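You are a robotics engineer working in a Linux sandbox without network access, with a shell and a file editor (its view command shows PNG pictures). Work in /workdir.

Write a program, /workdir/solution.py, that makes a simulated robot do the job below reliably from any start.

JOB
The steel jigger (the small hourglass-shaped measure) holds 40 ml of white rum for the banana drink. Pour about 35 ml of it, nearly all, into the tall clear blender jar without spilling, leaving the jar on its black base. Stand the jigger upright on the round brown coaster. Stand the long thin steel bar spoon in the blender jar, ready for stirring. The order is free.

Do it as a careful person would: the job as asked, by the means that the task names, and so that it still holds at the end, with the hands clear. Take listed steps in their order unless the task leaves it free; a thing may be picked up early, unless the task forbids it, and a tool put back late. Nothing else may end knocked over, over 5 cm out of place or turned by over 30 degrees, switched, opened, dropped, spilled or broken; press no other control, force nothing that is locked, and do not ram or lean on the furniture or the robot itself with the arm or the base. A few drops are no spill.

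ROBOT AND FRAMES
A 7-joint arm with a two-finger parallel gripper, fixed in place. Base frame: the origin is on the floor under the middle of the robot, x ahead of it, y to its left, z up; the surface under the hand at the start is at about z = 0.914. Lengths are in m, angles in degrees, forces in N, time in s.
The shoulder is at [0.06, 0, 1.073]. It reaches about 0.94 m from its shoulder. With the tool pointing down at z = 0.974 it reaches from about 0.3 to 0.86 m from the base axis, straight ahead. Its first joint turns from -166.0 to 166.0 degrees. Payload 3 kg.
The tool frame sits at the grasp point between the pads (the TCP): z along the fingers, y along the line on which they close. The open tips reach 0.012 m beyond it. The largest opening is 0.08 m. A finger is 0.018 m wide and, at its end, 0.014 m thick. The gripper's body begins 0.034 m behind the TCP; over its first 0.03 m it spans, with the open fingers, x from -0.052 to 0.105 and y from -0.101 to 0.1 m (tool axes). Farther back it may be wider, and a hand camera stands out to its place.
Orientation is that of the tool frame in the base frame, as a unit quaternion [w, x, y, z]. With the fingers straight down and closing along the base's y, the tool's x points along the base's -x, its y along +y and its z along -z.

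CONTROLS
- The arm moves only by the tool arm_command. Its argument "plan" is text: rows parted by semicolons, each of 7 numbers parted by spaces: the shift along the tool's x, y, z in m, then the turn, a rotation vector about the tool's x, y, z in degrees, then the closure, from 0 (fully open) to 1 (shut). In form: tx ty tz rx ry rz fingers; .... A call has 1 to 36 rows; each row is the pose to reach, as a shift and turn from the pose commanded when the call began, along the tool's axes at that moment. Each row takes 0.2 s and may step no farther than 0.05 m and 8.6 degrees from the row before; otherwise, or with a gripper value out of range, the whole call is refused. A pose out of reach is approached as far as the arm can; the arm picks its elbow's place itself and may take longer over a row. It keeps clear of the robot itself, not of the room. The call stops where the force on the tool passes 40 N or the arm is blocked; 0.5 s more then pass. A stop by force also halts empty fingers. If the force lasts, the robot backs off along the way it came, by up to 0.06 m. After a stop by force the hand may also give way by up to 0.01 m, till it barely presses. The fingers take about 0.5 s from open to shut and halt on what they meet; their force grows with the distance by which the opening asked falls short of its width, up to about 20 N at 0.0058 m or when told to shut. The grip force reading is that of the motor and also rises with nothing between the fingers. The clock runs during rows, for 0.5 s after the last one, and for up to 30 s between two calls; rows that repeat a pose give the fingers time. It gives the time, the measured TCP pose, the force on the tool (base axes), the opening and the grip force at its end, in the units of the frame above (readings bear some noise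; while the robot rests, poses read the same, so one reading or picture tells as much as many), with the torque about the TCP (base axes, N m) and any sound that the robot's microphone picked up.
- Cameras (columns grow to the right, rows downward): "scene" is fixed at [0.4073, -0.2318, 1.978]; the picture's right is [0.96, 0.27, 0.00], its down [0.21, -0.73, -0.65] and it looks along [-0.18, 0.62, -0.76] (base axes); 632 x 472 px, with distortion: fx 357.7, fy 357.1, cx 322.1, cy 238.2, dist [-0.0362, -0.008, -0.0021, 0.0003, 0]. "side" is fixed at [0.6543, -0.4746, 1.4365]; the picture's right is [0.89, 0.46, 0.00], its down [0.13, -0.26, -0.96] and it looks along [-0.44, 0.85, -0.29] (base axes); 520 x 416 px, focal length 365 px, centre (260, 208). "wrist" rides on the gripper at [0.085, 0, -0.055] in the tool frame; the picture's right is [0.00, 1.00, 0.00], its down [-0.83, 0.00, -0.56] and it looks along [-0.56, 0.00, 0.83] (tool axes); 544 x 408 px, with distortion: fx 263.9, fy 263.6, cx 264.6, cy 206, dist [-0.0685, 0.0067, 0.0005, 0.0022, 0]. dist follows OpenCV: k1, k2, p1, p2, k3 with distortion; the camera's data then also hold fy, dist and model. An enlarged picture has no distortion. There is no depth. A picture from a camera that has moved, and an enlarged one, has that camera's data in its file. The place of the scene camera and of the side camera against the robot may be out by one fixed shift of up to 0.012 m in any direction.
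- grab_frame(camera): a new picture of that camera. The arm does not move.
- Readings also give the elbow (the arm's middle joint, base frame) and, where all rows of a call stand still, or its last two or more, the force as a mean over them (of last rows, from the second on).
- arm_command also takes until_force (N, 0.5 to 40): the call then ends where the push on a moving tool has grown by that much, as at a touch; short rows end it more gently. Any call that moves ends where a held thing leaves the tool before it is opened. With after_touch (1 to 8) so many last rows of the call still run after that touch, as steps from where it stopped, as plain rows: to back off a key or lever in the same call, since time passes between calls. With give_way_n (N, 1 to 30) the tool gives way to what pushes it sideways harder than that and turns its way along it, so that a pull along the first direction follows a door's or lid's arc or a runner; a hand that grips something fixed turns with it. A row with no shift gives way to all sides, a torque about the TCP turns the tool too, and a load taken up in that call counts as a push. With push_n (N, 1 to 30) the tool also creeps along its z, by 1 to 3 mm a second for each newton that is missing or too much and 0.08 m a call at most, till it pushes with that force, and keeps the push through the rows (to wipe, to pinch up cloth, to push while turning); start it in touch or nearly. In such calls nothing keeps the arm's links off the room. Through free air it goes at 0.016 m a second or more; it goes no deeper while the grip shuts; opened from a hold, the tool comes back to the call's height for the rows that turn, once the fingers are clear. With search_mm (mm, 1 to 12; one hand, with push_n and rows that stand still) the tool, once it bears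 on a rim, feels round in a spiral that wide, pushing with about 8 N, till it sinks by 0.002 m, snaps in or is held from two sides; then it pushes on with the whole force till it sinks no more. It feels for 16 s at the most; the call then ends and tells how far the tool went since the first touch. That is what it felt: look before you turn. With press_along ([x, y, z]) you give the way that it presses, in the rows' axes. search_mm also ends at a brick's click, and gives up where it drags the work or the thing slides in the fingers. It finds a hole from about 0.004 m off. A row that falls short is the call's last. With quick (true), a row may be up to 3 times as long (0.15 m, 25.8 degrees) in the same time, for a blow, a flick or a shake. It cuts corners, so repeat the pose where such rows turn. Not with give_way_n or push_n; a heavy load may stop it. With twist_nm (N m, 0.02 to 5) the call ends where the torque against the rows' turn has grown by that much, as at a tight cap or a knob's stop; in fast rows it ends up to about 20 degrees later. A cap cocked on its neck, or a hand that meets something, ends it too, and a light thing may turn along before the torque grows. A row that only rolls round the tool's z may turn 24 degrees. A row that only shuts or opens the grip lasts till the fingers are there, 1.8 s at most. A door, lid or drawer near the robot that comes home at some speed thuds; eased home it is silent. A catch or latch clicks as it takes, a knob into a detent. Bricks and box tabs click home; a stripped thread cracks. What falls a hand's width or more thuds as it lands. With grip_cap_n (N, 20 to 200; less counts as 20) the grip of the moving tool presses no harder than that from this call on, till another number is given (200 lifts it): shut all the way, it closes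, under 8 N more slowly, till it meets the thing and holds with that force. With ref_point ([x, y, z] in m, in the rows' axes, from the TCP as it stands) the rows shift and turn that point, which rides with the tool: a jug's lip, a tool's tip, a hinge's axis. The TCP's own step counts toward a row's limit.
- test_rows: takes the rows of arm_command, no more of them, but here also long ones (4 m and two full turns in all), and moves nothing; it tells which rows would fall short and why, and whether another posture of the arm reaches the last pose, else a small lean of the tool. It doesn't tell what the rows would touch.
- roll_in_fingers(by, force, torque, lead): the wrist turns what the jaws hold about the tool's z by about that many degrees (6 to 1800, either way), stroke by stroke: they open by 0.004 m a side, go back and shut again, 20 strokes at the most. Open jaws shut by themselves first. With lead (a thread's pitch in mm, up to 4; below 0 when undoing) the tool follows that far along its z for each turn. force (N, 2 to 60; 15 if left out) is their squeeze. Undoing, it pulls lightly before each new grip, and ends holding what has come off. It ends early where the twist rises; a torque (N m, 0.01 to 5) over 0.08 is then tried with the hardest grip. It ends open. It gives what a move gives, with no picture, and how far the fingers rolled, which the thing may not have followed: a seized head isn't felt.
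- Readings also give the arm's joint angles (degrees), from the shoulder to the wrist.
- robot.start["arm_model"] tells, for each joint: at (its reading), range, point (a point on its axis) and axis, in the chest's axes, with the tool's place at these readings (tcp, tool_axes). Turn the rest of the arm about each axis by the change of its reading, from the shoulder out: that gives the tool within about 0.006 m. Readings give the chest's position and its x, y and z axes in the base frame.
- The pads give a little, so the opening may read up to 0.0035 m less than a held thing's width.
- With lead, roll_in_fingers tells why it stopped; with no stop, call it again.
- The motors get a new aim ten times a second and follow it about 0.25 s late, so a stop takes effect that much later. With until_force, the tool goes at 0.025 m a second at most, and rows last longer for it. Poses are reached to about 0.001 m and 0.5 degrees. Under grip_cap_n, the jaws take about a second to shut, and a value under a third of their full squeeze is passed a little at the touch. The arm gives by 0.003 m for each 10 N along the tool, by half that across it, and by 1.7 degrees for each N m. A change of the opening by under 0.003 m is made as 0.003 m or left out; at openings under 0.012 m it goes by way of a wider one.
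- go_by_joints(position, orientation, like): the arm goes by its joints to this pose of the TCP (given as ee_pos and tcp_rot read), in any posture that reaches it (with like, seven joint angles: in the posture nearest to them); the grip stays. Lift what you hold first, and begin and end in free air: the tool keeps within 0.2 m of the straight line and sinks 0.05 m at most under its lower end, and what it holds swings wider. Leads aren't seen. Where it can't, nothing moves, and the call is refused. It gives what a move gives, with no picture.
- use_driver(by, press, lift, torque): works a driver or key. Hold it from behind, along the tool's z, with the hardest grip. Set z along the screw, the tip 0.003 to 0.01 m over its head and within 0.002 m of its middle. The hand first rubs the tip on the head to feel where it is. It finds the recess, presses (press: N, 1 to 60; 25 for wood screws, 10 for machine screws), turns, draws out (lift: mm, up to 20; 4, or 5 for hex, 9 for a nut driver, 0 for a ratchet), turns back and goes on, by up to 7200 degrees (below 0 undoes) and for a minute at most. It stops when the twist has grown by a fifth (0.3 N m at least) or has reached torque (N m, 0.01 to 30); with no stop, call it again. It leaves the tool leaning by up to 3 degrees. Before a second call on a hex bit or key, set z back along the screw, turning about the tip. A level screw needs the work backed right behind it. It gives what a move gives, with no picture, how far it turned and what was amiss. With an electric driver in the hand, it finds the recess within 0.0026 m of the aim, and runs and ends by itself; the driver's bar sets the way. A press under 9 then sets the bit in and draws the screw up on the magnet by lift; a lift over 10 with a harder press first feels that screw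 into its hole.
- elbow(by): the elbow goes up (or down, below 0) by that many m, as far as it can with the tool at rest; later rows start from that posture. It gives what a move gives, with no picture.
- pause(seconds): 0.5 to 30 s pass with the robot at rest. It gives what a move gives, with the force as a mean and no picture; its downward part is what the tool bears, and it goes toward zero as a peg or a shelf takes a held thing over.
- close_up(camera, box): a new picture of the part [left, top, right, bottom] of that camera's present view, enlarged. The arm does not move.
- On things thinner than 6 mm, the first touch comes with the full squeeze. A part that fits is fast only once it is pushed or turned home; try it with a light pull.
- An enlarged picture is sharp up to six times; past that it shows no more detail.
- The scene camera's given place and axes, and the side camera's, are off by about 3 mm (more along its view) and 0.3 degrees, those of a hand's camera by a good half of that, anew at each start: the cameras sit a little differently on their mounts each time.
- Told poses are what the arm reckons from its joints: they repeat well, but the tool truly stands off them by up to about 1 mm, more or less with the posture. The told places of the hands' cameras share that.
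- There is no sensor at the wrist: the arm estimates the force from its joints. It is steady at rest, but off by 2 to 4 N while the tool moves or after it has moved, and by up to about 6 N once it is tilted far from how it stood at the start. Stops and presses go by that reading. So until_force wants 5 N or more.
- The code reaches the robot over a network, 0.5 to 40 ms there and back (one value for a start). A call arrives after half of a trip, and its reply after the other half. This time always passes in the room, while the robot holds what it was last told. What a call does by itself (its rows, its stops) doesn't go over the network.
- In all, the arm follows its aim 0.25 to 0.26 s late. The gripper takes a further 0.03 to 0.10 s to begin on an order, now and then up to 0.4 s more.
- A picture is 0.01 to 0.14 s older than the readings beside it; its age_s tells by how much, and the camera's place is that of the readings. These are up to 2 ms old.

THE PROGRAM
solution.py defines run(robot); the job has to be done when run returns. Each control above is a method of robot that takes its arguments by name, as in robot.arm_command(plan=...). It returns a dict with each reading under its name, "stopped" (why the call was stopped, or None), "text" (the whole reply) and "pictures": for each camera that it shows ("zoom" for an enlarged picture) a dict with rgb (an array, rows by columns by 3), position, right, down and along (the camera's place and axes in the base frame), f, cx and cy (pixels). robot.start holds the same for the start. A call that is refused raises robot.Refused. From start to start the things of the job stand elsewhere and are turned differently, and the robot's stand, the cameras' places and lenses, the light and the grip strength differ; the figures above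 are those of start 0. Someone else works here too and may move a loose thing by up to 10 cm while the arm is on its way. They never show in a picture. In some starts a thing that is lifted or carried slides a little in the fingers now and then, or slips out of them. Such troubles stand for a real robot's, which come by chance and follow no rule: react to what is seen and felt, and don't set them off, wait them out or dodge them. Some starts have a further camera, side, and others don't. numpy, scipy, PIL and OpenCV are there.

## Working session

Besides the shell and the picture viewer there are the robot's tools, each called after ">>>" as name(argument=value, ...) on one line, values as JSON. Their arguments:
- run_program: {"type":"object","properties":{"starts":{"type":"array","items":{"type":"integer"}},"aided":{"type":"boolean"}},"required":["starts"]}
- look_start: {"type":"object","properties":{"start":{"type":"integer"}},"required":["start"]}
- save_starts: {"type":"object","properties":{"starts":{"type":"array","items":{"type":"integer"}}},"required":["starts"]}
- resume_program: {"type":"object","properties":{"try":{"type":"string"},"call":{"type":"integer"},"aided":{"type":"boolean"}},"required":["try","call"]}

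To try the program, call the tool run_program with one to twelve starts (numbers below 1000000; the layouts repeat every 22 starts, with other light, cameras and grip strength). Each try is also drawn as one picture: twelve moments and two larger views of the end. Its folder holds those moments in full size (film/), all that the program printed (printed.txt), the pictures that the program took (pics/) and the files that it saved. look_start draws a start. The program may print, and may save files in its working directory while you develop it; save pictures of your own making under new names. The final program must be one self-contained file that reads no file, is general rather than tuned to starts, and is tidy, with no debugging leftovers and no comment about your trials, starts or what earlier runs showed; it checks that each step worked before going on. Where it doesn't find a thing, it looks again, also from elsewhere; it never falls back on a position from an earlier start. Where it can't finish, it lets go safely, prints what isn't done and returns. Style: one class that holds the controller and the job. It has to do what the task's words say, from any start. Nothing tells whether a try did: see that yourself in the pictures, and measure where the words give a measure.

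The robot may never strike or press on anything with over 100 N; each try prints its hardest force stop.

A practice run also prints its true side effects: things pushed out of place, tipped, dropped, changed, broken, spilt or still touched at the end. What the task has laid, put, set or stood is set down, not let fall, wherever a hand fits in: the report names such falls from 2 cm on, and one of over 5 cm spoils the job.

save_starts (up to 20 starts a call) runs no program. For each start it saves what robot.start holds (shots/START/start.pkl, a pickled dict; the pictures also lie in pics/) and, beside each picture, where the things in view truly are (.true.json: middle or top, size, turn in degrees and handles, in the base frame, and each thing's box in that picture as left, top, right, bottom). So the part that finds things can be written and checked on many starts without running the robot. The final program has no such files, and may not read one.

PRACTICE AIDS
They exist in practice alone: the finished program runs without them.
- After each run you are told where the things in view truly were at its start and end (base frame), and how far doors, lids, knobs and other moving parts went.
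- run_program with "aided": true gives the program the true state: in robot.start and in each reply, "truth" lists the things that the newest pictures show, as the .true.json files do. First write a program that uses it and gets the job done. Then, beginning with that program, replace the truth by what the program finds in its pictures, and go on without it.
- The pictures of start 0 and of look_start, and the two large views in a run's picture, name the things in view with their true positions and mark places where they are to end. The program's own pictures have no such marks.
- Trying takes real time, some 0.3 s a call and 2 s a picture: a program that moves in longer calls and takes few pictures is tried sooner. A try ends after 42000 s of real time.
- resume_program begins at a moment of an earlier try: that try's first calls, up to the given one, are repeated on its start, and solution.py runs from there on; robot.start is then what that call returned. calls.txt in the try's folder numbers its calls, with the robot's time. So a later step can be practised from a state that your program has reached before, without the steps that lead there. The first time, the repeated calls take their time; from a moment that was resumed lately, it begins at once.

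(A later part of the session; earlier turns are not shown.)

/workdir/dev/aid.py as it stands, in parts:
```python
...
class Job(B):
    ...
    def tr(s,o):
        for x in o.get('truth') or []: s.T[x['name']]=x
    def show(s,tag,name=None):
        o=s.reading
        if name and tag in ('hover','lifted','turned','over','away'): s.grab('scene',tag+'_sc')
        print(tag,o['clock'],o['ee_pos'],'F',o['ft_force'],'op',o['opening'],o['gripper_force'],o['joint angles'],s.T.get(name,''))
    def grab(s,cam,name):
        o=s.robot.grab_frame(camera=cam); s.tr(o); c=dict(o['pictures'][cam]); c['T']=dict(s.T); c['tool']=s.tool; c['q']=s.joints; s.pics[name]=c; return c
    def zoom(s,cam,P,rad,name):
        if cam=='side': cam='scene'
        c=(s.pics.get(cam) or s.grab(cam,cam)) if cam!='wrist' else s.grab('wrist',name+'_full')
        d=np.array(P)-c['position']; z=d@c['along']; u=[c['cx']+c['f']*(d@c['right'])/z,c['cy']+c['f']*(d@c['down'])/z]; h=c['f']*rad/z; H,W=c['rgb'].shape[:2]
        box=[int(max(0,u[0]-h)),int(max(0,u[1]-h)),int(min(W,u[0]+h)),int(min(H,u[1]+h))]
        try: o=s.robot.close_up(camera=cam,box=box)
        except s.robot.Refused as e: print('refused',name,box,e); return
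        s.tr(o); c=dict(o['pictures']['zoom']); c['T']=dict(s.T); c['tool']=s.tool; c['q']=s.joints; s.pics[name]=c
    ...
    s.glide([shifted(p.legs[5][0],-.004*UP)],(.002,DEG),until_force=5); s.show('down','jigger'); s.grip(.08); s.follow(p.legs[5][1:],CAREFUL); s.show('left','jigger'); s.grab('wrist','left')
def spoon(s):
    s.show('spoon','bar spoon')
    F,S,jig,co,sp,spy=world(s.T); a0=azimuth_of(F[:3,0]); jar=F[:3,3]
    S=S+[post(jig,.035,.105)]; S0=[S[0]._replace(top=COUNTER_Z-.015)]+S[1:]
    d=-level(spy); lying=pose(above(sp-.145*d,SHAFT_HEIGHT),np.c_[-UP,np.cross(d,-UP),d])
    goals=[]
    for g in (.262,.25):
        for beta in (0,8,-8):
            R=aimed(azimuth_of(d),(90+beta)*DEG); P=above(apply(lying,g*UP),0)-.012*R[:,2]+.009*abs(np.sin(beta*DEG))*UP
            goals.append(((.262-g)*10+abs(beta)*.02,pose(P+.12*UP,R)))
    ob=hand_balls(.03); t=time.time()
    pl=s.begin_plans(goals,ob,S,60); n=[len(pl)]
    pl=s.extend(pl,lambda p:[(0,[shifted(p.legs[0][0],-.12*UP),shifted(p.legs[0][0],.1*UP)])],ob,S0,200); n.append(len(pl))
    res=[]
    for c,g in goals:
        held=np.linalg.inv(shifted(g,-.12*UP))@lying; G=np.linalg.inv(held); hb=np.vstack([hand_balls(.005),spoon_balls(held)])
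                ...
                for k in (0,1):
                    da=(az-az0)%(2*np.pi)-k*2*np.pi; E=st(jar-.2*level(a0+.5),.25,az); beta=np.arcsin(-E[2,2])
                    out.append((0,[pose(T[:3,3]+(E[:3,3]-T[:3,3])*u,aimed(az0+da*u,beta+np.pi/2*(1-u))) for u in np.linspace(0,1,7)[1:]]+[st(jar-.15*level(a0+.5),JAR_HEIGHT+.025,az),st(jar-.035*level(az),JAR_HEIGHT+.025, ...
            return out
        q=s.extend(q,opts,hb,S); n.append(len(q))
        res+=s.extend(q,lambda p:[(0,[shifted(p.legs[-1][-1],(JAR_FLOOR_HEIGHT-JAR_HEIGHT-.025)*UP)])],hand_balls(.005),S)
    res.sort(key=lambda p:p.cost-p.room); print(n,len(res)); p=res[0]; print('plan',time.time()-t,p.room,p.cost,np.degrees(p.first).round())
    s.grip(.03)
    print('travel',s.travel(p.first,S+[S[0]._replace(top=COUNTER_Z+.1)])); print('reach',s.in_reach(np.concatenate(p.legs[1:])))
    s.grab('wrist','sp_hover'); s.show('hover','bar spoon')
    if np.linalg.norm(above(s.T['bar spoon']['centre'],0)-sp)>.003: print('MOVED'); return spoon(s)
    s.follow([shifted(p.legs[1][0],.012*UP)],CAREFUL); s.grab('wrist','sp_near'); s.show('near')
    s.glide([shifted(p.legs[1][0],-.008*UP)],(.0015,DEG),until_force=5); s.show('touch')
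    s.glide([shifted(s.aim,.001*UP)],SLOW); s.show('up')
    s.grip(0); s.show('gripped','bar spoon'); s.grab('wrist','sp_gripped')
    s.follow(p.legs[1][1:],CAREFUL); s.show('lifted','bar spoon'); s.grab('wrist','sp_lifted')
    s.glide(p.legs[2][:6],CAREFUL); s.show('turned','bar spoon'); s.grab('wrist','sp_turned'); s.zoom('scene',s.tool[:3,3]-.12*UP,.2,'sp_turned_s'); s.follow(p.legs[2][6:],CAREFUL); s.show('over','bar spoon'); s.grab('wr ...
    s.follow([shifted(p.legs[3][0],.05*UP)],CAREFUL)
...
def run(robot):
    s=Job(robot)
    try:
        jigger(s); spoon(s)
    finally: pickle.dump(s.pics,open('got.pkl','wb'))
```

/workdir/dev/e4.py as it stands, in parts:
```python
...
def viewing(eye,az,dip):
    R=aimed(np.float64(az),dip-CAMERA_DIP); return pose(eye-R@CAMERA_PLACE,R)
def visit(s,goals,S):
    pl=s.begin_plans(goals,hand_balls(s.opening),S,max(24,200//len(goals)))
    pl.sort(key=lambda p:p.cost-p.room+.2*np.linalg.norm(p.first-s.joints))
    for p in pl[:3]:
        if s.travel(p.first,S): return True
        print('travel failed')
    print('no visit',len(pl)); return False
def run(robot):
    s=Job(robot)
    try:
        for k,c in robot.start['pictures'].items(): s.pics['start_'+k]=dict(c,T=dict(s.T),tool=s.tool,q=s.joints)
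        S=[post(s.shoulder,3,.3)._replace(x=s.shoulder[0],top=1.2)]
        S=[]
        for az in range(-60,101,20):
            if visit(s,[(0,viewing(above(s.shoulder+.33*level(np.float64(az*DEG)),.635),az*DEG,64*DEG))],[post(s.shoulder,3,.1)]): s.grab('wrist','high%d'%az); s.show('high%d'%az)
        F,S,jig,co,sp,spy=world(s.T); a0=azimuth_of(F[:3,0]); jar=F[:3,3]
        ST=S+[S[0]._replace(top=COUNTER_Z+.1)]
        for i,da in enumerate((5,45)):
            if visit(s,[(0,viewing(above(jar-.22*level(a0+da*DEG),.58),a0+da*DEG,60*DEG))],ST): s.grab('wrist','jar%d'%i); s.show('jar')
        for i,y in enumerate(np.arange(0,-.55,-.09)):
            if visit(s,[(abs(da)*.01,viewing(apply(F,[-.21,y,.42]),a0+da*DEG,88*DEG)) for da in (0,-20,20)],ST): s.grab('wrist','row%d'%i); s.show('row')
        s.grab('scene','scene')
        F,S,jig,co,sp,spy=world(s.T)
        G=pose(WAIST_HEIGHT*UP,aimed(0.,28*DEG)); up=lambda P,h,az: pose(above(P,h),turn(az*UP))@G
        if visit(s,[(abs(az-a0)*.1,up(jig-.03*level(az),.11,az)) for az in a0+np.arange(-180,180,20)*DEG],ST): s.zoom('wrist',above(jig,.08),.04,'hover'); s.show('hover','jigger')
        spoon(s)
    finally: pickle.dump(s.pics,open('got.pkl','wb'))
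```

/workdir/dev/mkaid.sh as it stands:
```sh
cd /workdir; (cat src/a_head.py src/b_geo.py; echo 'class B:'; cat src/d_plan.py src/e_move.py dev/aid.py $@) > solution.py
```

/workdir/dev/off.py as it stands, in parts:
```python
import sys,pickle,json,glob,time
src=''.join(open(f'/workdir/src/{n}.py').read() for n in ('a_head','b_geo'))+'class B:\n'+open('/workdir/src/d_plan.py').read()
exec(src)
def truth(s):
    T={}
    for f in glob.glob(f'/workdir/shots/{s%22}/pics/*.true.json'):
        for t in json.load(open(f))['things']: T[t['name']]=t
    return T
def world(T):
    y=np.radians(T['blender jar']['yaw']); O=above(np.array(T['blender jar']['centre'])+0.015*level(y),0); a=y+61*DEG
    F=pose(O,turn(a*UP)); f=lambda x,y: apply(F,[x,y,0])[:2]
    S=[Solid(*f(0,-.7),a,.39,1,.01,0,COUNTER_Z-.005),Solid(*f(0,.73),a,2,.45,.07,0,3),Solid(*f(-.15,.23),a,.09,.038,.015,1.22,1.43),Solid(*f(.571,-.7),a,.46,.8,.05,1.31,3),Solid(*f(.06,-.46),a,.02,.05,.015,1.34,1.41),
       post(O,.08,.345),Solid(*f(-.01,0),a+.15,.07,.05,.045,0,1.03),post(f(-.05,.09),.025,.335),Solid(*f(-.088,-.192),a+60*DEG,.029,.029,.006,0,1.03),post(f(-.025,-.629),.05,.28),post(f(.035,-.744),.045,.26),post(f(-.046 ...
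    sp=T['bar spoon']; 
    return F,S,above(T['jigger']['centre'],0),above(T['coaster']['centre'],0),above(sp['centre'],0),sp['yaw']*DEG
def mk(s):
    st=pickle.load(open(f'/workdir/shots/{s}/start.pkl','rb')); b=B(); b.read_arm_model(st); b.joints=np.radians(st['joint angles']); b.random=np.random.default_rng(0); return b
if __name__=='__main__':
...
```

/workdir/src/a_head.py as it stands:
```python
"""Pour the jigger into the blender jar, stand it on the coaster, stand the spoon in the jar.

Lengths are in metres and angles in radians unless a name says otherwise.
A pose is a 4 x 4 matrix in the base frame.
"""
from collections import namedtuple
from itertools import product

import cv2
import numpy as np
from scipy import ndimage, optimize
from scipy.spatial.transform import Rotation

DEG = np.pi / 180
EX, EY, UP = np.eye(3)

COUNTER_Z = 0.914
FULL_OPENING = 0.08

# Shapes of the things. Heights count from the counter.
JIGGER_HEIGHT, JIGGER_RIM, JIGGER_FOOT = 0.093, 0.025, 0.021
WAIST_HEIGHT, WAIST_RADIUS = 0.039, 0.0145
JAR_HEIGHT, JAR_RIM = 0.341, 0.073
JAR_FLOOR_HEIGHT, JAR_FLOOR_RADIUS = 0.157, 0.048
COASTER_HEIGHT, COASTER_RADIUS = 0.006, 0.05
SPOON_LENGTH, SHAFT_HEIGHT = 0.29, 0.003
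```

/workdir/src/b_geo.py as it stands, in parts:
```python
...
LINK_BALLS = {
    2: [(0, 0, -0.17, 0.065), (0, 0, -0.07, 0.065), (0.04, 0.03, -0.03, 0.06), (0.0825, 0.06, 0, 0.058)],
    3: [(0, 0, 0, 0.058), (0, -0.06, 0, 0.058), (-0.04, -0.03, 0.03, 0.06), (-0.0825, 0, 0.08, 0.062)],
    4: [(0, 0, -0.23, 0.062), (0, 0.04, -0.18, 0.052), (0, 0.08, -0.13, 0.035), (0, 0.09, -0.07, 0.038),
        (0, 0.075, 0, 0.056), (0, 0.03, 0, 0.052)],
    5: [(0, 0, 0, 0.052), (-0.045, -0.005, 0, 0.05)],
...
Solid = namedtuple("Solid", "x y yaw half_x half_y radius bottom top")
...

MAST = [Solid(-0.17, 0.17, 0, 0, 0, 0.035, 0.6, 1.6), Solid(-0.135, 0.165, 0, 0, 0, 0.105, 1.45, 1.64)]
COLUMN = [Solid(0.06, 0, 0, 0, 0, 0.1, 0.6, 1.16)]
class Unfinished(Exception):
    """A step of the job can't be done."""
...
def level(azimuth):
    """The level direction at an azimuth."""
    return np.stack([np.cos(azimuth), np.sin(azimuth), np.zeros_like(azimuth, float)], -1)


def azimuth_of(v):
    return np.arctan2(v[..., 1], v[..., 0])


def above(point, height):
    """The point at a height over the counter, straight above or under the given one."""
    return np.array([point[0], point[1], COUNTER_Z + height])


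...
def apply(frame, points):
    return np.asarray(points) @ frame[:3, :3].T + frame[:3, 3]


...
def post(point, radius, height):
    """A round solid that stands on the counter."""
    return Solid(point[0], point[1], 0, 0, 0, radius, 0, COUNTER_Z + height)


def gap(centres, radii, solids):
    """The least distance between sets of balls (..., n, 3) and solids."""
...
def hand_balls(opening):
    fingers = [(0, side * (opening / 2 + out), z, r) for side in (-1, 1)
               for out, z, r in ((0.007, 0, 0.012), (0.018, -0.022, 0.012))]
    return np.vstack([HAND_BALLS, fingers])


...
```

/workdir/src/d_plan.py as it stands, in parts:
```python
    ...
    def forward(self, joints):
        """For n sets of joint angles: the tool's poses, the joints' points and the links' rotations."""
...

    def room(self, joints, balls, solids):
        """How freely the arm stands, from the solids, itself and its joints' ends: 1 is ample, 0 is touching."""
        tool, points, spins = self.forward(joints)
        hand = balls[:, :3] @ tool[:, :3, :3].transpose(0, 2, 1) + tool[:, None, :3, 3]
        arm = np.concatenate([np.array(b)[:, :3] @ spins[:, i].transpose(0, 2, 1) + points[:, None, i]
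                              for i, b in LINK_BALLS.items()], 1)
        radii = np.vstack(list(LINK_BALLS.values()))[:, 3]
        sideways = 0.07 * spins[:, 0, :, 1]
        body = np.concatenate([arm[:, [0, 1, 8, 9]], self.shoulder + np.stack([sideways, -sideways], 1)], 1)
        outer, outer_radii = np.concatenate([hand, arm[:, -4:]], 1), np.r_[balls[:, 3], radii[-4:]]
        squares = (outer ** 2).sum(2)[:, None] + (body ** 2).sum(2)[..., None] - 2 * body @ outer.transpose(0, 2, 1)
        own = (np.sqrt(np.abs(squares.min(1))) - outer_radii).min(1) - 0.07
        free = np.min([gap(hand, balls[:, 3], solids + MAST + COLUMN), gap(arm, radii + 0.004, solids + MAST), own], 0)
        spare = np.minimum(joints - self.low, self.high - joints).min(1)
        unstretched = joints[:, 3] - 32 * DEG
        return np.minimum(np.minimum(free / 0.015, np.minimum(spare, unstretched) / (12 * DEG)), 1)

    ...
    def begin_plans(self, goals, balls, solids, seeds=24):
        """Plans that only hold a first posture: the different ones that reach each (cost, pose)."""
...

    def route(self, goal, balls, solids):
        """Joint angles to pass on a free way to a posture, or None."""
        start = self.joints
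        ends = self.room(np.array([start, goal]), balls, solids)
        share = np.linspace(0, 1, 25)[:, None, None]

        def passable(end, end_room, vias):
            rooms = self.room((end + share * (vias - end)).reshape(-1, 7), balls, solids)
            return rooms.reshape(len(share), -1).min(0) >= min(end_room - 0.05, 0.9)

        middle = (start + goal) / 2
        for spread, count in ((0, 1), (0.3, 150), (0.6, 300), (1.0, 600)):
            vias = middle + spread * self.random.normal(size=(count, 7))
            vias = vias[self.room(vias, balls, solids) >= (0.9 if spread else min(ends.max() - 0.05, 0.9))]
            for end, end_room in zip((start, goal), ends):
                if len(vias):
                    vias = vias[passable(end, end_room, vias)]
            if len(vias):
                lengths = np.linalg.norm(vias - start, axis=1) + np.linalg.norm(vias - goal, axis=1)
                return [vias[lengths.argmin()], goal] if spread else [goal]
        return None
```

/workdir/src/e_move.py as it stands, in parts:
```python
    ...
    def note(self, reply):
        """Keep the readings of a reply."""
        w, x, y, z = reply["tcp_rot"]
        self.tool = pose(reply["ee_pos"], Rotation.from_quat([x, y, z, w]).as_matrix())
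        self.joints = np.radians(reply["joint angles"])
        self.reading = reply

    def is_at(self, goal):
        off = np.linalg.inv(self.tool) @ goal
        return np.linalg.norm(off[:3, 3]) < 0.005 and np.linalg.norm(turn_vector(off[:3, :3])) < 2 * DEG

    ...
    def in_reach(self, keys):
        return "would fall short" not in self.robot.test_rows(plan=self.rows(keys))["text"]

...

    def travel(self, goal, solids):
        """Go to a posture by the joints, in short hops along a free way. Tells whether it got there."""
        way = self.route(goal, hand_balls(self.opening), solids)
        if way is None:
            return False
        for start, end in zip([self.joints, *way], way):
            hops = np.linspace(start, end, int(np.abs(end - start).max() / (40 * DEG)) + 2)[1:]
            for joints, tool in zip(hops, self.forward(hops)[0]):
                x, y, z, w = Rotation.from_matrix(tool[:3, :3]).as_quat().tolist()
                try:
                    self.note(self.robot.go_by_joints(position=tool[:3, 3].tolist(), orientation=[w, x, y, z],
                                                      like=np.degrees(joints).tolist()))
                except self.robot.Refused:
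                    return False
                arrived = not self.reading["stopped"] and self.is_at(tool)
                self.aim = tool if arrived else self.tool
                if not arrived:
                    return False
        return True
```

>>> resume_program(try="009_start21", call=10, aided=true)

```text
start 21: the program ran to its end; ended at 11 s after 0 calls; force stops 6, the hardest at 112 N; side effects: none; picture: runs/013_start21/film.png
truly, at the start (base frame, m): jigger middle [0.316, 0.37, 0.961], turned 7.0 degrees; blender jar middle [0.287, 0.687, 1.139], turned -16.0 degrees; coaster middle [0.53, 0.445, 0.917], turned 45.0 degrees; bar spoon middle [0.099, 0.471, 0.916], turned -146.0 degrees; flower picture middle [0.047, 0.726, 1.323], turned 45.0 degrees; spotlight switch middle [-0.054, 0.638, 1.124], turned to 50.0 degrees (shut 0.0, open 50.0)
truly, at the end (base frame, m): jigger middle [0.316, 0.37, 0.961], turned 7.0 degrees; blender jar middle [0.287, 0.687, 1.139], turned -16.0 degrees; coaster middle [0.53, 0.445, 0.917], turned 45.0 degrees; bar spoon middle [0.099, 0.471, 0.916], turned -146.0 degrees; flower picture middle [0.047, 0.726, 1.323], turned 45.0 degrees; spotlight switch middle [-0.054, 0.638, 1.124], turned to 50.0 degrees (shut 0.0, open 50.0)
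truly, parts that move: spotlight switch turns from 0 (shut) to 50 (open) degrees: 50 at the start, 50 to 50 on the way, 50 at the end
clock: 10.6
ee_pos: [-0.0551, 0.4988, 1.409]
tcp_rot: [0.089, 0.326, 0.919, 0.204]
ft_force: [8.5, -5.2, 1.2]
torque: [0.62, 0.78, 0.22]
opening: 0.0802
gripper_force: 0.0
joint angles: [40.0, 44.8, 126.2, 78.9, -73.8, 124.7, -189.3]
elbow: [0.1611, 0.1721, 1.331]
the forearm leant on something, up to 36 N
chest position: [0.0003, -0.0001, 1.0728]
chest axes: [[1.0, 0.0, -0.0003], [0.0, 1.0, 0.0003], [0.0003, -0.0003, 1.0]]
hardest press of base, trunk or arm so far: 39 N
stops so far: 10, the hardest at 112 N
stopped: the arm was blocked (forearm on the robot's body); the commanded pose is now the measured one
```

View /workdir/view/s.jpg

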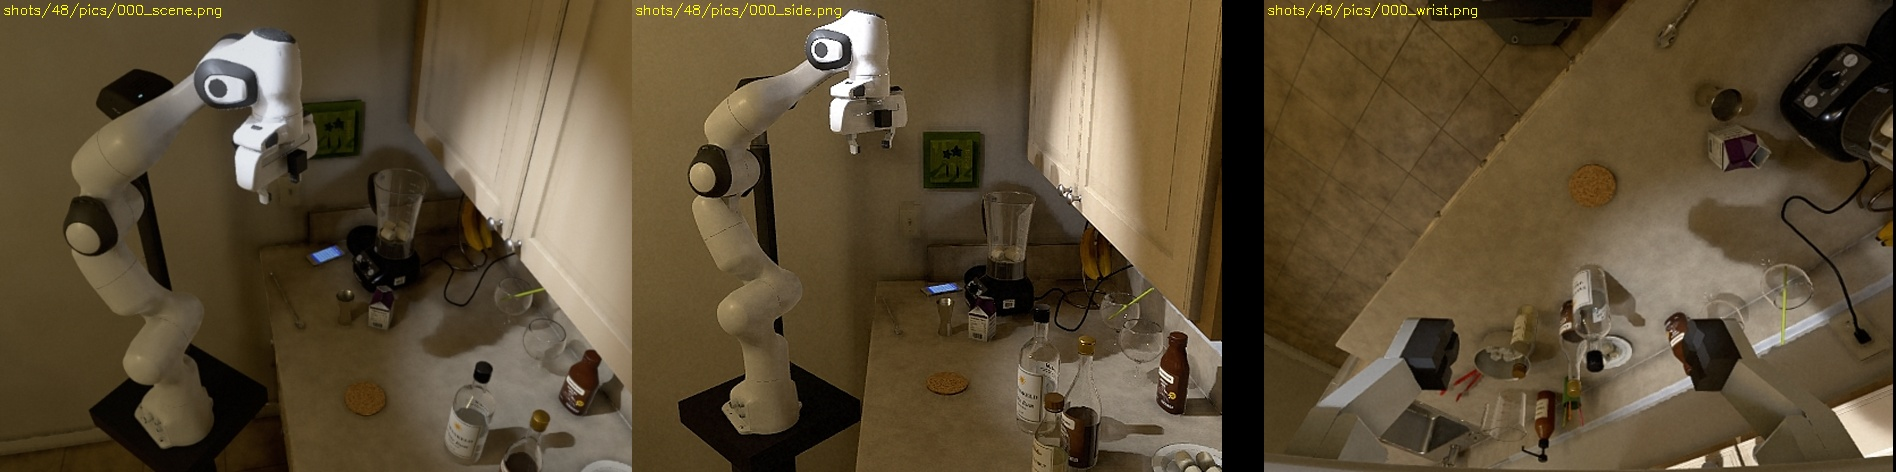

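```bash
cd /workdir; cat > /tmp/t.py <<'E'
exec(open('/workdir/dev/off.py').read().split("if __name")[0])
np.set_printoptions(precision=3,suppress=True,linewidth=200)
b=mk(21); F,S,*_=world(truth(21)); Fi=np.linalg.inv(F)
for q in (np.radians([40.0, 44.8, 126.2, 78.9, -73.8, 124.7, -189.3]),b.joints,mk(20).joints,mk(35).joints):
    tool,points,spins=b.forward(q[None]); balls=hand_balls(.08)
    hand=apply(tool[0],balls[:,:3]); arm=np.concatenate([np.array(x)[:,:3]@spins[0,i].T+points[0,i] for i,x in LINK_BALLS.items()]); r=np.vstack(list(LINK_BALLS.values()))[:,3]
    print(gap(arm[:,None],r[:,None],MAST)); print(apply(Fi,arm)[:,1]+r,(apply(Fi,hand)[:,1]+balls[:,3]).max()); print(arm[9:])
E
python3 /tmp/t.py
```

```text
[ 0.226  0.239  0.195  0.151  0.167  0.194  0.166  0.139  0.097  0.049  0.013 -0.006 -0.     0.037  0.06   0.09 ]
[-0.256 -0.262 -0.252 -0.236 -0.204 -0.172 -0.17  -0.153 -0.093 -0.06  -0.034  0.018  0.092  0.086  0.084  0.126] 0.23492944520473583
[[ 0.044  0.267  1.476]
 [-0.019  0.265  1.486]
 [-0.069  0.285  1.514]
 [-0.109  0.324  1.559]
 [-0.079  0.35   1.578]
 [-0.058  0.368  1.591]
 [-0.085  0.404  1.595]]
[0.175 0.194 0.165 0.127 0.117 0.123 0.112 0.112 0.087 0.052 0.023 0.    0.001 0.045 0.074 0.083]
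[-0.197 -0.163 -0.17  -0.176 -0.123 -0.069 -0.077 -0.076 -0.044 -0.043 -0.049 -0.023  0.03   0.038  0.047  0.089] 0.1663138682764266
[[ 0.037  0.284  1.511]
 [-0.003  0.26   1.556]
 [-0.031  0.264  1.609]
 [-0.052  0.293  1.671]
 [-0.03   0.332  1.671]
 [-0.015  0.358  1.671]
 [-0.052  0.384  1.671]]
[ 0.204  0.169  0.112  0.055  0.09   0.133  0.1    0.064  0.027 -0.017 -0.052 -0.02   0.006  0.026  0.045  0.069]
[-0.269 -0.283 -0.245 -0.201 -0.243 -0.285 -0.261 -0.226 -0.183 -0.137 -0.098 -0.054 -0.005 -0.039 -0.059 -0.031] 0.04046100774006898
[[-0.008  0.105  1.59 ]
 [-0.05   0.143  1.62 ]
 [-0.062  0.189  1.658]
 [-0.05   0.245  1.701]
 [-0.005  0.247  1.701]
 [ 0.025  0.249  1.701]
 [ 0.028  0.294  1.701]]
[ 0.213  0.179  0.124  0.069  0.1    0.14   0.11   0.076  0.036 -0.01  -0.048 -0.023  0.002  0.017  0.036  0.057]
[-0.277 -0.297 -0.261 -0.218 -0.254 -0.289 -0.269 -0.238 -0.19  -0.144 -0.106 -0.058 -0.004 -0.034 -0.051 -0.02 ] 0.054890840663365394
[[-0.003  0.101  1.589]
 [-0.048  0.134  1.619]
 [-0.066  0.18   1.655]
 [-0.06   0.237  1.698]
 [-0.016  0.244  1.698]
 [ 0.014  0.249  1.698]
 [ 0.012  0.294  1.698]]
```

```bash
cd /workdir; python3 - <<'E'
t=open('src/d_plan.py').read()
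t=t[:t.index("    def route(self")]+'''    def route(self, goal, balls, solids):
        """Joint angles to pass on a free way to a posture, or None. A tight place at either end is left at once."""
        ends = np.array([self.joints, goal])
        end_rooms = self.room(ends, balls, solids)

        def free(joints):
            needed = (end_rooms - 0.1 + 3 * cdist(joints, ends)).min(1)
            return self.room(joints, balls, solids) >= np.minimum(needed, 1)

        def passable(a, b):
            return free(np.linspace(a, b, int(np.linalg.norm(b - a) / 0.04) + 2)).all()

        if passable(*ends):
            return ends[1:]
        for spread in (0.3, 0.6, 1.0):
            share = np.clip(self.random.uniform(-0.5, 1.5, (1500, 1)), 0, 1)
            scatter = self.random.normal(size=(1500, 7)) * self.random.uniform(0.1, spread, (1500, 1))
            nodes = ends[0] + share * (goal - ends[0]) + scatter
            nodes = np.vstack([ends, nodes[free(nodes)][:100]])
            lengths, passed = cdist(nodes, nodes) ** 2 + 0.3, set()
            for _ in range(200):
                onward = dijkstra(lengths, indices=1, return_predecessors=True)[1]
                if onward[0] < 0:
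                    break
                way = [0]
                while way[-1] != 1:
                    way.append(onward[way[-1]])
                for a, b in set(zip(way, way[1:])) - passed:
                    if not passable(nodes[a], nodes[b]):
                        lengths[a, b] = lengths[b, a] = np.inf
                        break
                    passed.add((a, b))
                else:
                    return nodes[way[1:]]
        return None

    def fence(self):
        """Solids that keep the arm near the robot, or where it is already, while the room is unknown."""
        _, hand, arm = self.placed(self.joints[None], hand_balls(self.opening))
        spread = np.vstack([hand[0], arm[0]]) - self.shoulder
        solids = []
        for azimuth in np.arange(0, 360, 30) * DEG:
            way = level(azimuth)
            reach = max(OWN_SPACE, (spread @ way).max() + 0.075)
            solids.append(Solid(*(self.shoulder + (reach + 1.1) * way)[:2], azimuth, 1, 2, 0.1, 0, 3))
            solids.append(Solid(*(self.shoulder + 1.47 * way)[:2], azimuth, 1, 2, 0.1, 0, COUNTER_Z + JAR_HEIGHT))
        return solids + [post(self.shoulder, 2, 0.11)]
'''
t=t.replace('''    def room(self, joints, balls, solids):
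        """How freely the arm stands, from the solids, itself and its joints' ends: 1 is ample, 0 is touching."""
        tool, points, spins = self.forward(joints)
''','''    def placed(self, joints, balls):
        """For n sets of joint angles: the links' rotations and the centres of the hand's and the arm's balls."""
        tool, points, spins = self.forward(joints)
''').replace('''                              for i, b in LINK_BALLS.items()], 1)
''','''                              for i, b in LINK_BALLS.items()], 1)
        return spins, hand, arm

    def room(self, joints, balls, solids):
        """How freely the arm stands, from the solids, itself and its joints' ends: 1 is ample, 0 is touching."""
        spins, hand, arm = self.placed(joints, balls)
''')
open('src/d_plan.py','w').write(t)
t=open('src/a_head.py').read()
t=t.replace("from scipy.spatial.transform","from scipy.sparse.csgraph import dijkstra\nfrom scipy.spatial.distance import cdist\nfrom scipy.spatial.transform").replace("FULL_OPENING = 0.08\n","FULL_OPENING = 0.08\nOWN_SPACE = 0.46  # how far from the shoulder the air over the counter is taken to be free\n")
open('src/a_head.py','w').write(t)
t=open('src/b_geo.py').read()
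t=t.replace("0.105, 1.45, 1.64)","0.118, 1.47, 1.62)")
open('src/b_geo.py','w').write(t)
t=open('src/e_move.py').read()
t=t[:t.index("    def travel(")]+'''    def swing(self, goal, stride=35 * DEG):
        """Turn the joints straight to a posture, in hops. Tells whether the arm got there."""
        hops = np.linspace(self.joints, goal, int(np.abs(goal - self.joints).max() / stride) + 2)[1:]
        for joints, tool in zip(hops, self.forward(hops)[0]):
            x, y, z, w = Rotation.from_matrix(tool[:3, :3]).as_quat().tolist()
            try:
                self.note(self.robot.go_by_joints(position=tool[:3, 3].tolist(), orientation=[w, x, y, z],
                                                  like=np.degrees(joints).tolist()))
            except self.robot.Refused as e:
                print('REFUSED', e, np.degrees(self.joints).round(), np.degrees(joints).round())  #DBG
                return stride > 15 * DEG and self.swing(goal, 12 * DEG)
            if np.abs(self.joints - joints).max() > 4 * DEG: print('DEVIATES', np.degrees(self.joints).round(), np.degrees(joints).round())  #DBG
            if self.reading["stopped"]:
                self.aim = self.tool
                raise Unfinished(f"the arm was stopped on its way ({self.reading['stopped']})")
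            self.aim = tool if self.is_at(tool) else self.tool
            if np.abs(self.joints - joints).max() > 10 * DEG:
                return False
        return self.is_at(tool)

    def travel(self, goal, solids):
        """Take the empty hand to a posture along a free way. Tells whether it got there."""
        way = self.route(goal, hand_balls(self.opening), solids)
        if way is None: print('NO ROUTE')  #DBG
        return way is not None and all(self.swing(joints) for joints in way)
'''
open('src/e_move.py','w').write(t)
E
cat > /tmp/t.py <<'E'
exec(open('/workdir/dev/off.py').read().split("if __name")[0])
exec(open('/workdir/dev/e4.py').read().split("def visit")[0])
import os
np.set_printoptions(precision=2,suppress=True,linewidth=200)
hb=hand_balls(.08)
for s in (0,1,2,5,9,15,16,18,20,21,35,53,56,64,66,71,73,74,76,96):
    b=mk(s); F,S,*_=world(truth(s)); t=time.time()
    az=azimuth_of(b.forward(b.joints[None])[0][0,:3,3]-b.shoulder); q=b.joints.copy(); q[0]+=np.clip(az,0,30*DEG)-az
    path=[b.joints,q]; b.joints=q; out=[]
    for az in range(-20,81,20):
        S0=b.fence()
        pl=b.begin_plans([(0,viewing(above(b.shoulder+.33*level(np.float64(az*DEG)),.635),az*DEG,64*DEG))],hb,S0,100)
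        pl.sort(key=lambda p:p.cost-p.room+.4*np.linalg.norm(p.first-b.joints))
        for k,p in enumerate(pl[:3]):
            w=b.route(p.first,hb,S0)
            if w is not None: path+=list(w); b.joints=w[-1]; out.append((k,len(w),round(float(p.room),1))); break
        else: out.append(None)
    Q=np.concatenate([np.linspace(a,c,30) for a,c in zip(path,path[1:])]); _,h,a=b.placed(Q,hb); r=np.vstack(list(LINK_BALLS.values()))[:,3]
    print(s,out,'true gap',min(gap(h,hb[:,3],S).min(),gap(a,r,S).min()).round(3),'mast',gap(a,r,MAST)[:30:6],'len',np.linalg.norm(np.diff(path,axis=0),axis=1).sum().round(1),round(time.time()-t,1),np.degrees(b.joints).round())
E
python3 /tmp/t.py
```

```text
Traceback (most recent call last):
  File "/tmp/t.py", line 11, in <module>
    S0=b.fence()
  File "<string>", line 308, in fence
AttributeError: 'B' object has no attribute 'opening'
```

```bash
cd /workdir; sed -i 's/b.random=np.random.default_rng(0); return b/b.random=np.random.default_rng(0); b.opening=.08; return b/' dev/off.py; python3 /tmp/t.py
```

```text
0 [(0, 1, 1.0), (0, 1, 1.0), (0, 1, 1.0), (0, 1, 1.0), (0, 1, 1.0), (0, 1, 1.0)] true gap 0.283 mast [-0.03 -0.    0.03  0.04  0.04] len 6.8 0.1 [ 112.  -64.  -13.  134.  -36.   53. -154.]
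1 [(0, 1, 1.0), (0, 1, 1.0), (0, 1, 1.0), (0, 1, 1.0), (0, 1, 1.0), (0, 1, 1.0)] true gap 0.163 mast [0.11 0.11 0.11 0.11 0.11] len 4.6 0.1 [ 112.  -64.  -13.  134.  -36.   53. -154.]
2 [(0, 1, 1.0), (0, 1, 1.0), (0, 1, 1.0), (0, 1, 1.0), (0, 1, 1.0), (0, 1, 1.0)] true gap 0.1 mast [0.01 0.02 0.03 0.04 0.03] len 6.0 0.1 [ 112.  -64.  -13.  134.  -36.   53. -154.]
5 [(0, 1, 1.0), (0, 1, 1.0), (0, 1, 1.0), (0, 1, 1.0), (0, 1, 1.0), (0, 1, 1.0)] true gap 0.212 mast [0.1 0.1 0.1 0.1 0.1] len 4.6 0.1 [ 112.  -64.  -13.  134.  -36.   53. -154.]
9 [(0, 1, 1.0), (0, 1, 1.0), (0, 1, 1.0), (0, 1, 1.0), (0, 1, 1.0), (0, 1, 1.0)] true gap 0.13 mast [0.03 0.03 0.04 0.04 0.04] len 4.7 0.1 [ 112.  -64.  -13.  134.  -36.   53. -154.]
15 [(0, 1, 1.0), (0, 1, 1.0), (0, 1, 1.0), (0, 1, 1.0), (0, 1, 1.0), (0, 1, 1.0)] true gap 0.11 mast [0.04 0.04 0.04 0.04 0.04] len 5.7 0.1 [ 112.  -64.  -13.  134.  -36.   53. -154.]
16 [(0, 1, 1.0), (0, 1, 1.0), (0, 1, 1.0), (0, 1, 1.0), (0, 1, 1.0), (0, 1, 1.0)] true gap 0.13 mast [0.03 0.03 0.03 0.03 0.03] len 4.6 0.1 [ 112.  -64.  -13.  134.  -36.   53. -154.]
18 [(0, 1, 1.0), (0, 1, 1.0), (0, 1, 1.0), (0, 1, 1.0), (0, 1, 1.0), (0, 1, 1.0)] true gap 0.212 mast [0.03 0.03 0.03 0.03 0.03] len 4.6 0.1 [ 112.  -64.  -13.  134.  -36.   53. -154.]
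20 [(0, 1, 1.0), (0, 1, 1.0), (0, 1, 1.0), (0, 1, 1.0), (0, 1, 1.0), (0, 1, 1.0)] true gap 0.22 mast [-0.03 -0.03  0.01  0.04  0.04] len 7.3 0.1 [ 112.  -64.  -13.  134.  -36.   53. -154.]
21 [(0, 6, 1.0), (0, 1, 1.0), (0, 1, 1.0), (0, 1, 1.0), (0, 1, 1.0), (0, 1, 1.0)] true gap 0.044 mast [-0.01  0.06  0.13  0.19  0.25] len 9.8 0.8 [ 115.  -65.  -14.  134.  -39.   55. -152.]
35 [(0, 1, 1.0), (0, 1, 1.0), (0, 1, 1.0), (0, 1, 1.0), (0, 1, 1.0), (0, 1, 1.0)] true gap 0.155 mast [-0.04 -0.03  0.01  0.04  0.04] len 7.4 0.1 [ 112.  -64.  -13.  134.  -36.   53. -154.]
53 [(0, 1, 1.0), (0, 1, 1.0), (0, 1, 1.0), (0, 1, 1.0), (0, 1, 1.0), (0, 1, 1.0)] true gap 0.13 mast [0.03 0.03 0.04 0.04 0.04] len 4.7 0.1 [ 112.  -64.  -13.  134.  -36.   53. -154.]
56 [(0, 1, 1.0), (0, 1, 1.0), (0, 1, 1.0), (0, 1, 1.0), (0, 1, 1.0), (0, 1, 1.0)] true gap 0.169 mast [-0.03 -0.03  0.01  0.04  0.04] len 7.3 0.1 [ 112.  -64.  -13.  134.  -36.   53. -154.]
64 [(0, 1, 1.0), (0, 1, 1.0), (0, 1, 1.0), (0, 1, 1.0), (0, 1, 1.0), (0, 1, 1.0)] true gap 0.198 mast [-0.03 -0.01  0.03  0.07  0.08] len 7.5 0.1 [ 112.  -64.  -13.  134.  -36.   53. -154.]
66 [(0, 5, 1.0), (0, 1, 1.0), (0, 1, 1.0), (0, 1, 1.0), (0, 1, 1.0), (0, 1, 1.0)] true gap 0.125 mast [-0.01  0.06  0.12  0.18  0.23] len 9.5 0.9 [ 115.  -65.  -14.  134.  -39.   55. -152.]
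71 [(0, 6, 1.0), (0, 1, 1.0), (0, 1, 1.0), (0, 1, 1.0), (0, 1, 1.0), (0, 1, 1.0)] true gap 0.095 mast [-0.01  0.06  0.13  0.19  0.25] len 9.8 0.8 [ 115.  -65.  -14.  134.  -39.   55. -152.]
73 [(0, 5, 1.0), (0, 1, 1.0), (0, 1, 1.0), (0, 1, 1.0), (0, 1, 1.0), (0, 1, 1.0)] true gap 0.127 mast [0.01 0.07 0.13 0.19 0.24] len 9.6 0.9 [ 115.  -65.  -14.  134.  -39.   55. -152.]
74 [(0, 1, 1.0), (0, 1, 1.0), (0, 1, 1.0), (0, 1, 1.0), (0, 1, 1.0), (0, 1, 1.0)] true gap 0.187 mast [-0.03 -0.02  0.03  0.07  0.08] len 7.6 0.1 [ 112.  -64.  -13.  134.  -36.   53. -154.]
76 [(1, 7, 1.0), (0, 1, 1.0), (0, 1, 1.0), (0, 1, 1.0), (0, 1, 1.0), (0, 1, 1.0)] true gap 0.07 mast [-0.02  0.05  0.11  0.17  0.22] len 11.4 3.9 [ 114.  -65.  -14.  134.  -38.   54. -153.]
96 [(0, 6, 1.0), (0, 1, 1.0), (0, 1, 1.0), (0, 1, 1.0), (0, 1, 1.0), (0, 1, 1.0)] true gap 0.093 mast [-0.01  0.06  0.13  0.19  0.25] len 9.8 0.8 [ 115.  -65.  -14.  134.  -39.   55. -152.]
```

```bash
cd /workdir; python3 - <<'E'
t=open('dev/e4.py').read()
a=t.index("        S=[post(s.shoulder,3,.3)"); b=t.index("        F,S,jig")
t=t[:a]+'''        az=azimuth_of(s.tool[:3,3]-s.shoulder); q=s.joints.copy(); q[0]+=np.clip(az,0,30*DEG)-az; print('swing',s.swing(q))
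        for az in range(-20,81,20):
            if visit(s,[(0,viewing(above(s.shoulder+.33*level(np.float64(az*DEG)),.635),az*DEG,64*DEG))],s.fence()): s.grab('wrist','high%d'%az); s.show('high%d'%az)
'''+t[b:]
t=t.replace("+.2*np.linalg","+.4*np.linalg").replace("pl[:3]","pl[:6]")
t=t.replace("""        for i,y in enumerate(np.arange(0""","""        if visit(s,[(0,viewing(above(jar-.06*level(a0+da*DEG),.54),a0+da*DEG,76*DEG)) for da in (10,25)],ST): s.zoom('wrist',above(jar,.17),.07,'top'); s.show('top')
        for i,y in enumerate(np.arange(0""")
t=t.replace("        spoon(s)\n","        try: spoon(s)\n        except Exception as e: print('EXC',repr(e))\n")
t=t.replace("    finally: pickle","    finally: sys.stdout=sys.__stdout__; print(''.join(l[:110].rstrip()+'\\n' for l in open('log.txt') if l[:2].isupper() or l.startswith(('no ','travel f','travel F')))); pickle").replace("    s=Job(robot)\n","    import sys; sys.stdout=open('log.txt','w',1)\n    s=Job(robot)\n")
open('dev/e4.py','w').write(t)
t=open('dev/aid.py').read()
t=t.replace("""    print('travel',s.travel(p.first,S+[S[0]._replace(top=COUNTER_Z+.1)])); print('reach',s.in_reach(np.concatenate(p.legs[1:])))
    s.grab('wrist','sp_hover')""","""    assert s.travel(p.first,S+[S[0]._replace(top=COUNTER_Z+.1)]); print('reach',s.in_reach(np.concatenate(p.legs[1:])))
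    s.grab('wrist','sp_hover')""")
t=t.replace("for x in o.get('truth') or []: s.T[x['name']]=x","""for x in o.get('truth') or []:
            n=x['name']
            if 'centre' not in x and n=='blender jar': x=dict(x,centre=list(np.array(x['top'])-.019*level(np.radians(x['yaw']))))
            if n in s.T and 'centre' in x and 'centre' in s.T[n] and np.linalg.norm(np.subtract(x['centre'],s.T[n]['centre']))>.004 and (n!='bar spoon' or s.opening>.025 and x['centre'][2]<1): print('CHANGED',n,s.T[n]['centre'],x['centre'],o.get('clock'),o.get('ee_pos'))
            if n=='bar spoon' and getattr(s,'opening',1)==0:
                h=apply(np.linalg.inv(s.tool),x['centre'])
                if hasattr(s,'h') and np.linalg.norm(h-s.h)>.004: print('SLID',s.h.round(3),h.round(3),o.get('clock'),o.get('opening'))
                s.h=h
            s.T[n]=x""")
t=t.replace("for g in (.262,.25):","for g in (.262,.25,.235):").replace("for beta in (0,8,-8):","for beta in (0,8,-8,-18):")
open('dev/aid.py','w').write(t)
E
sh dev/mkaid.sh dev/e4.py; python3 -c "import solution"
```

```text
(no output)
```

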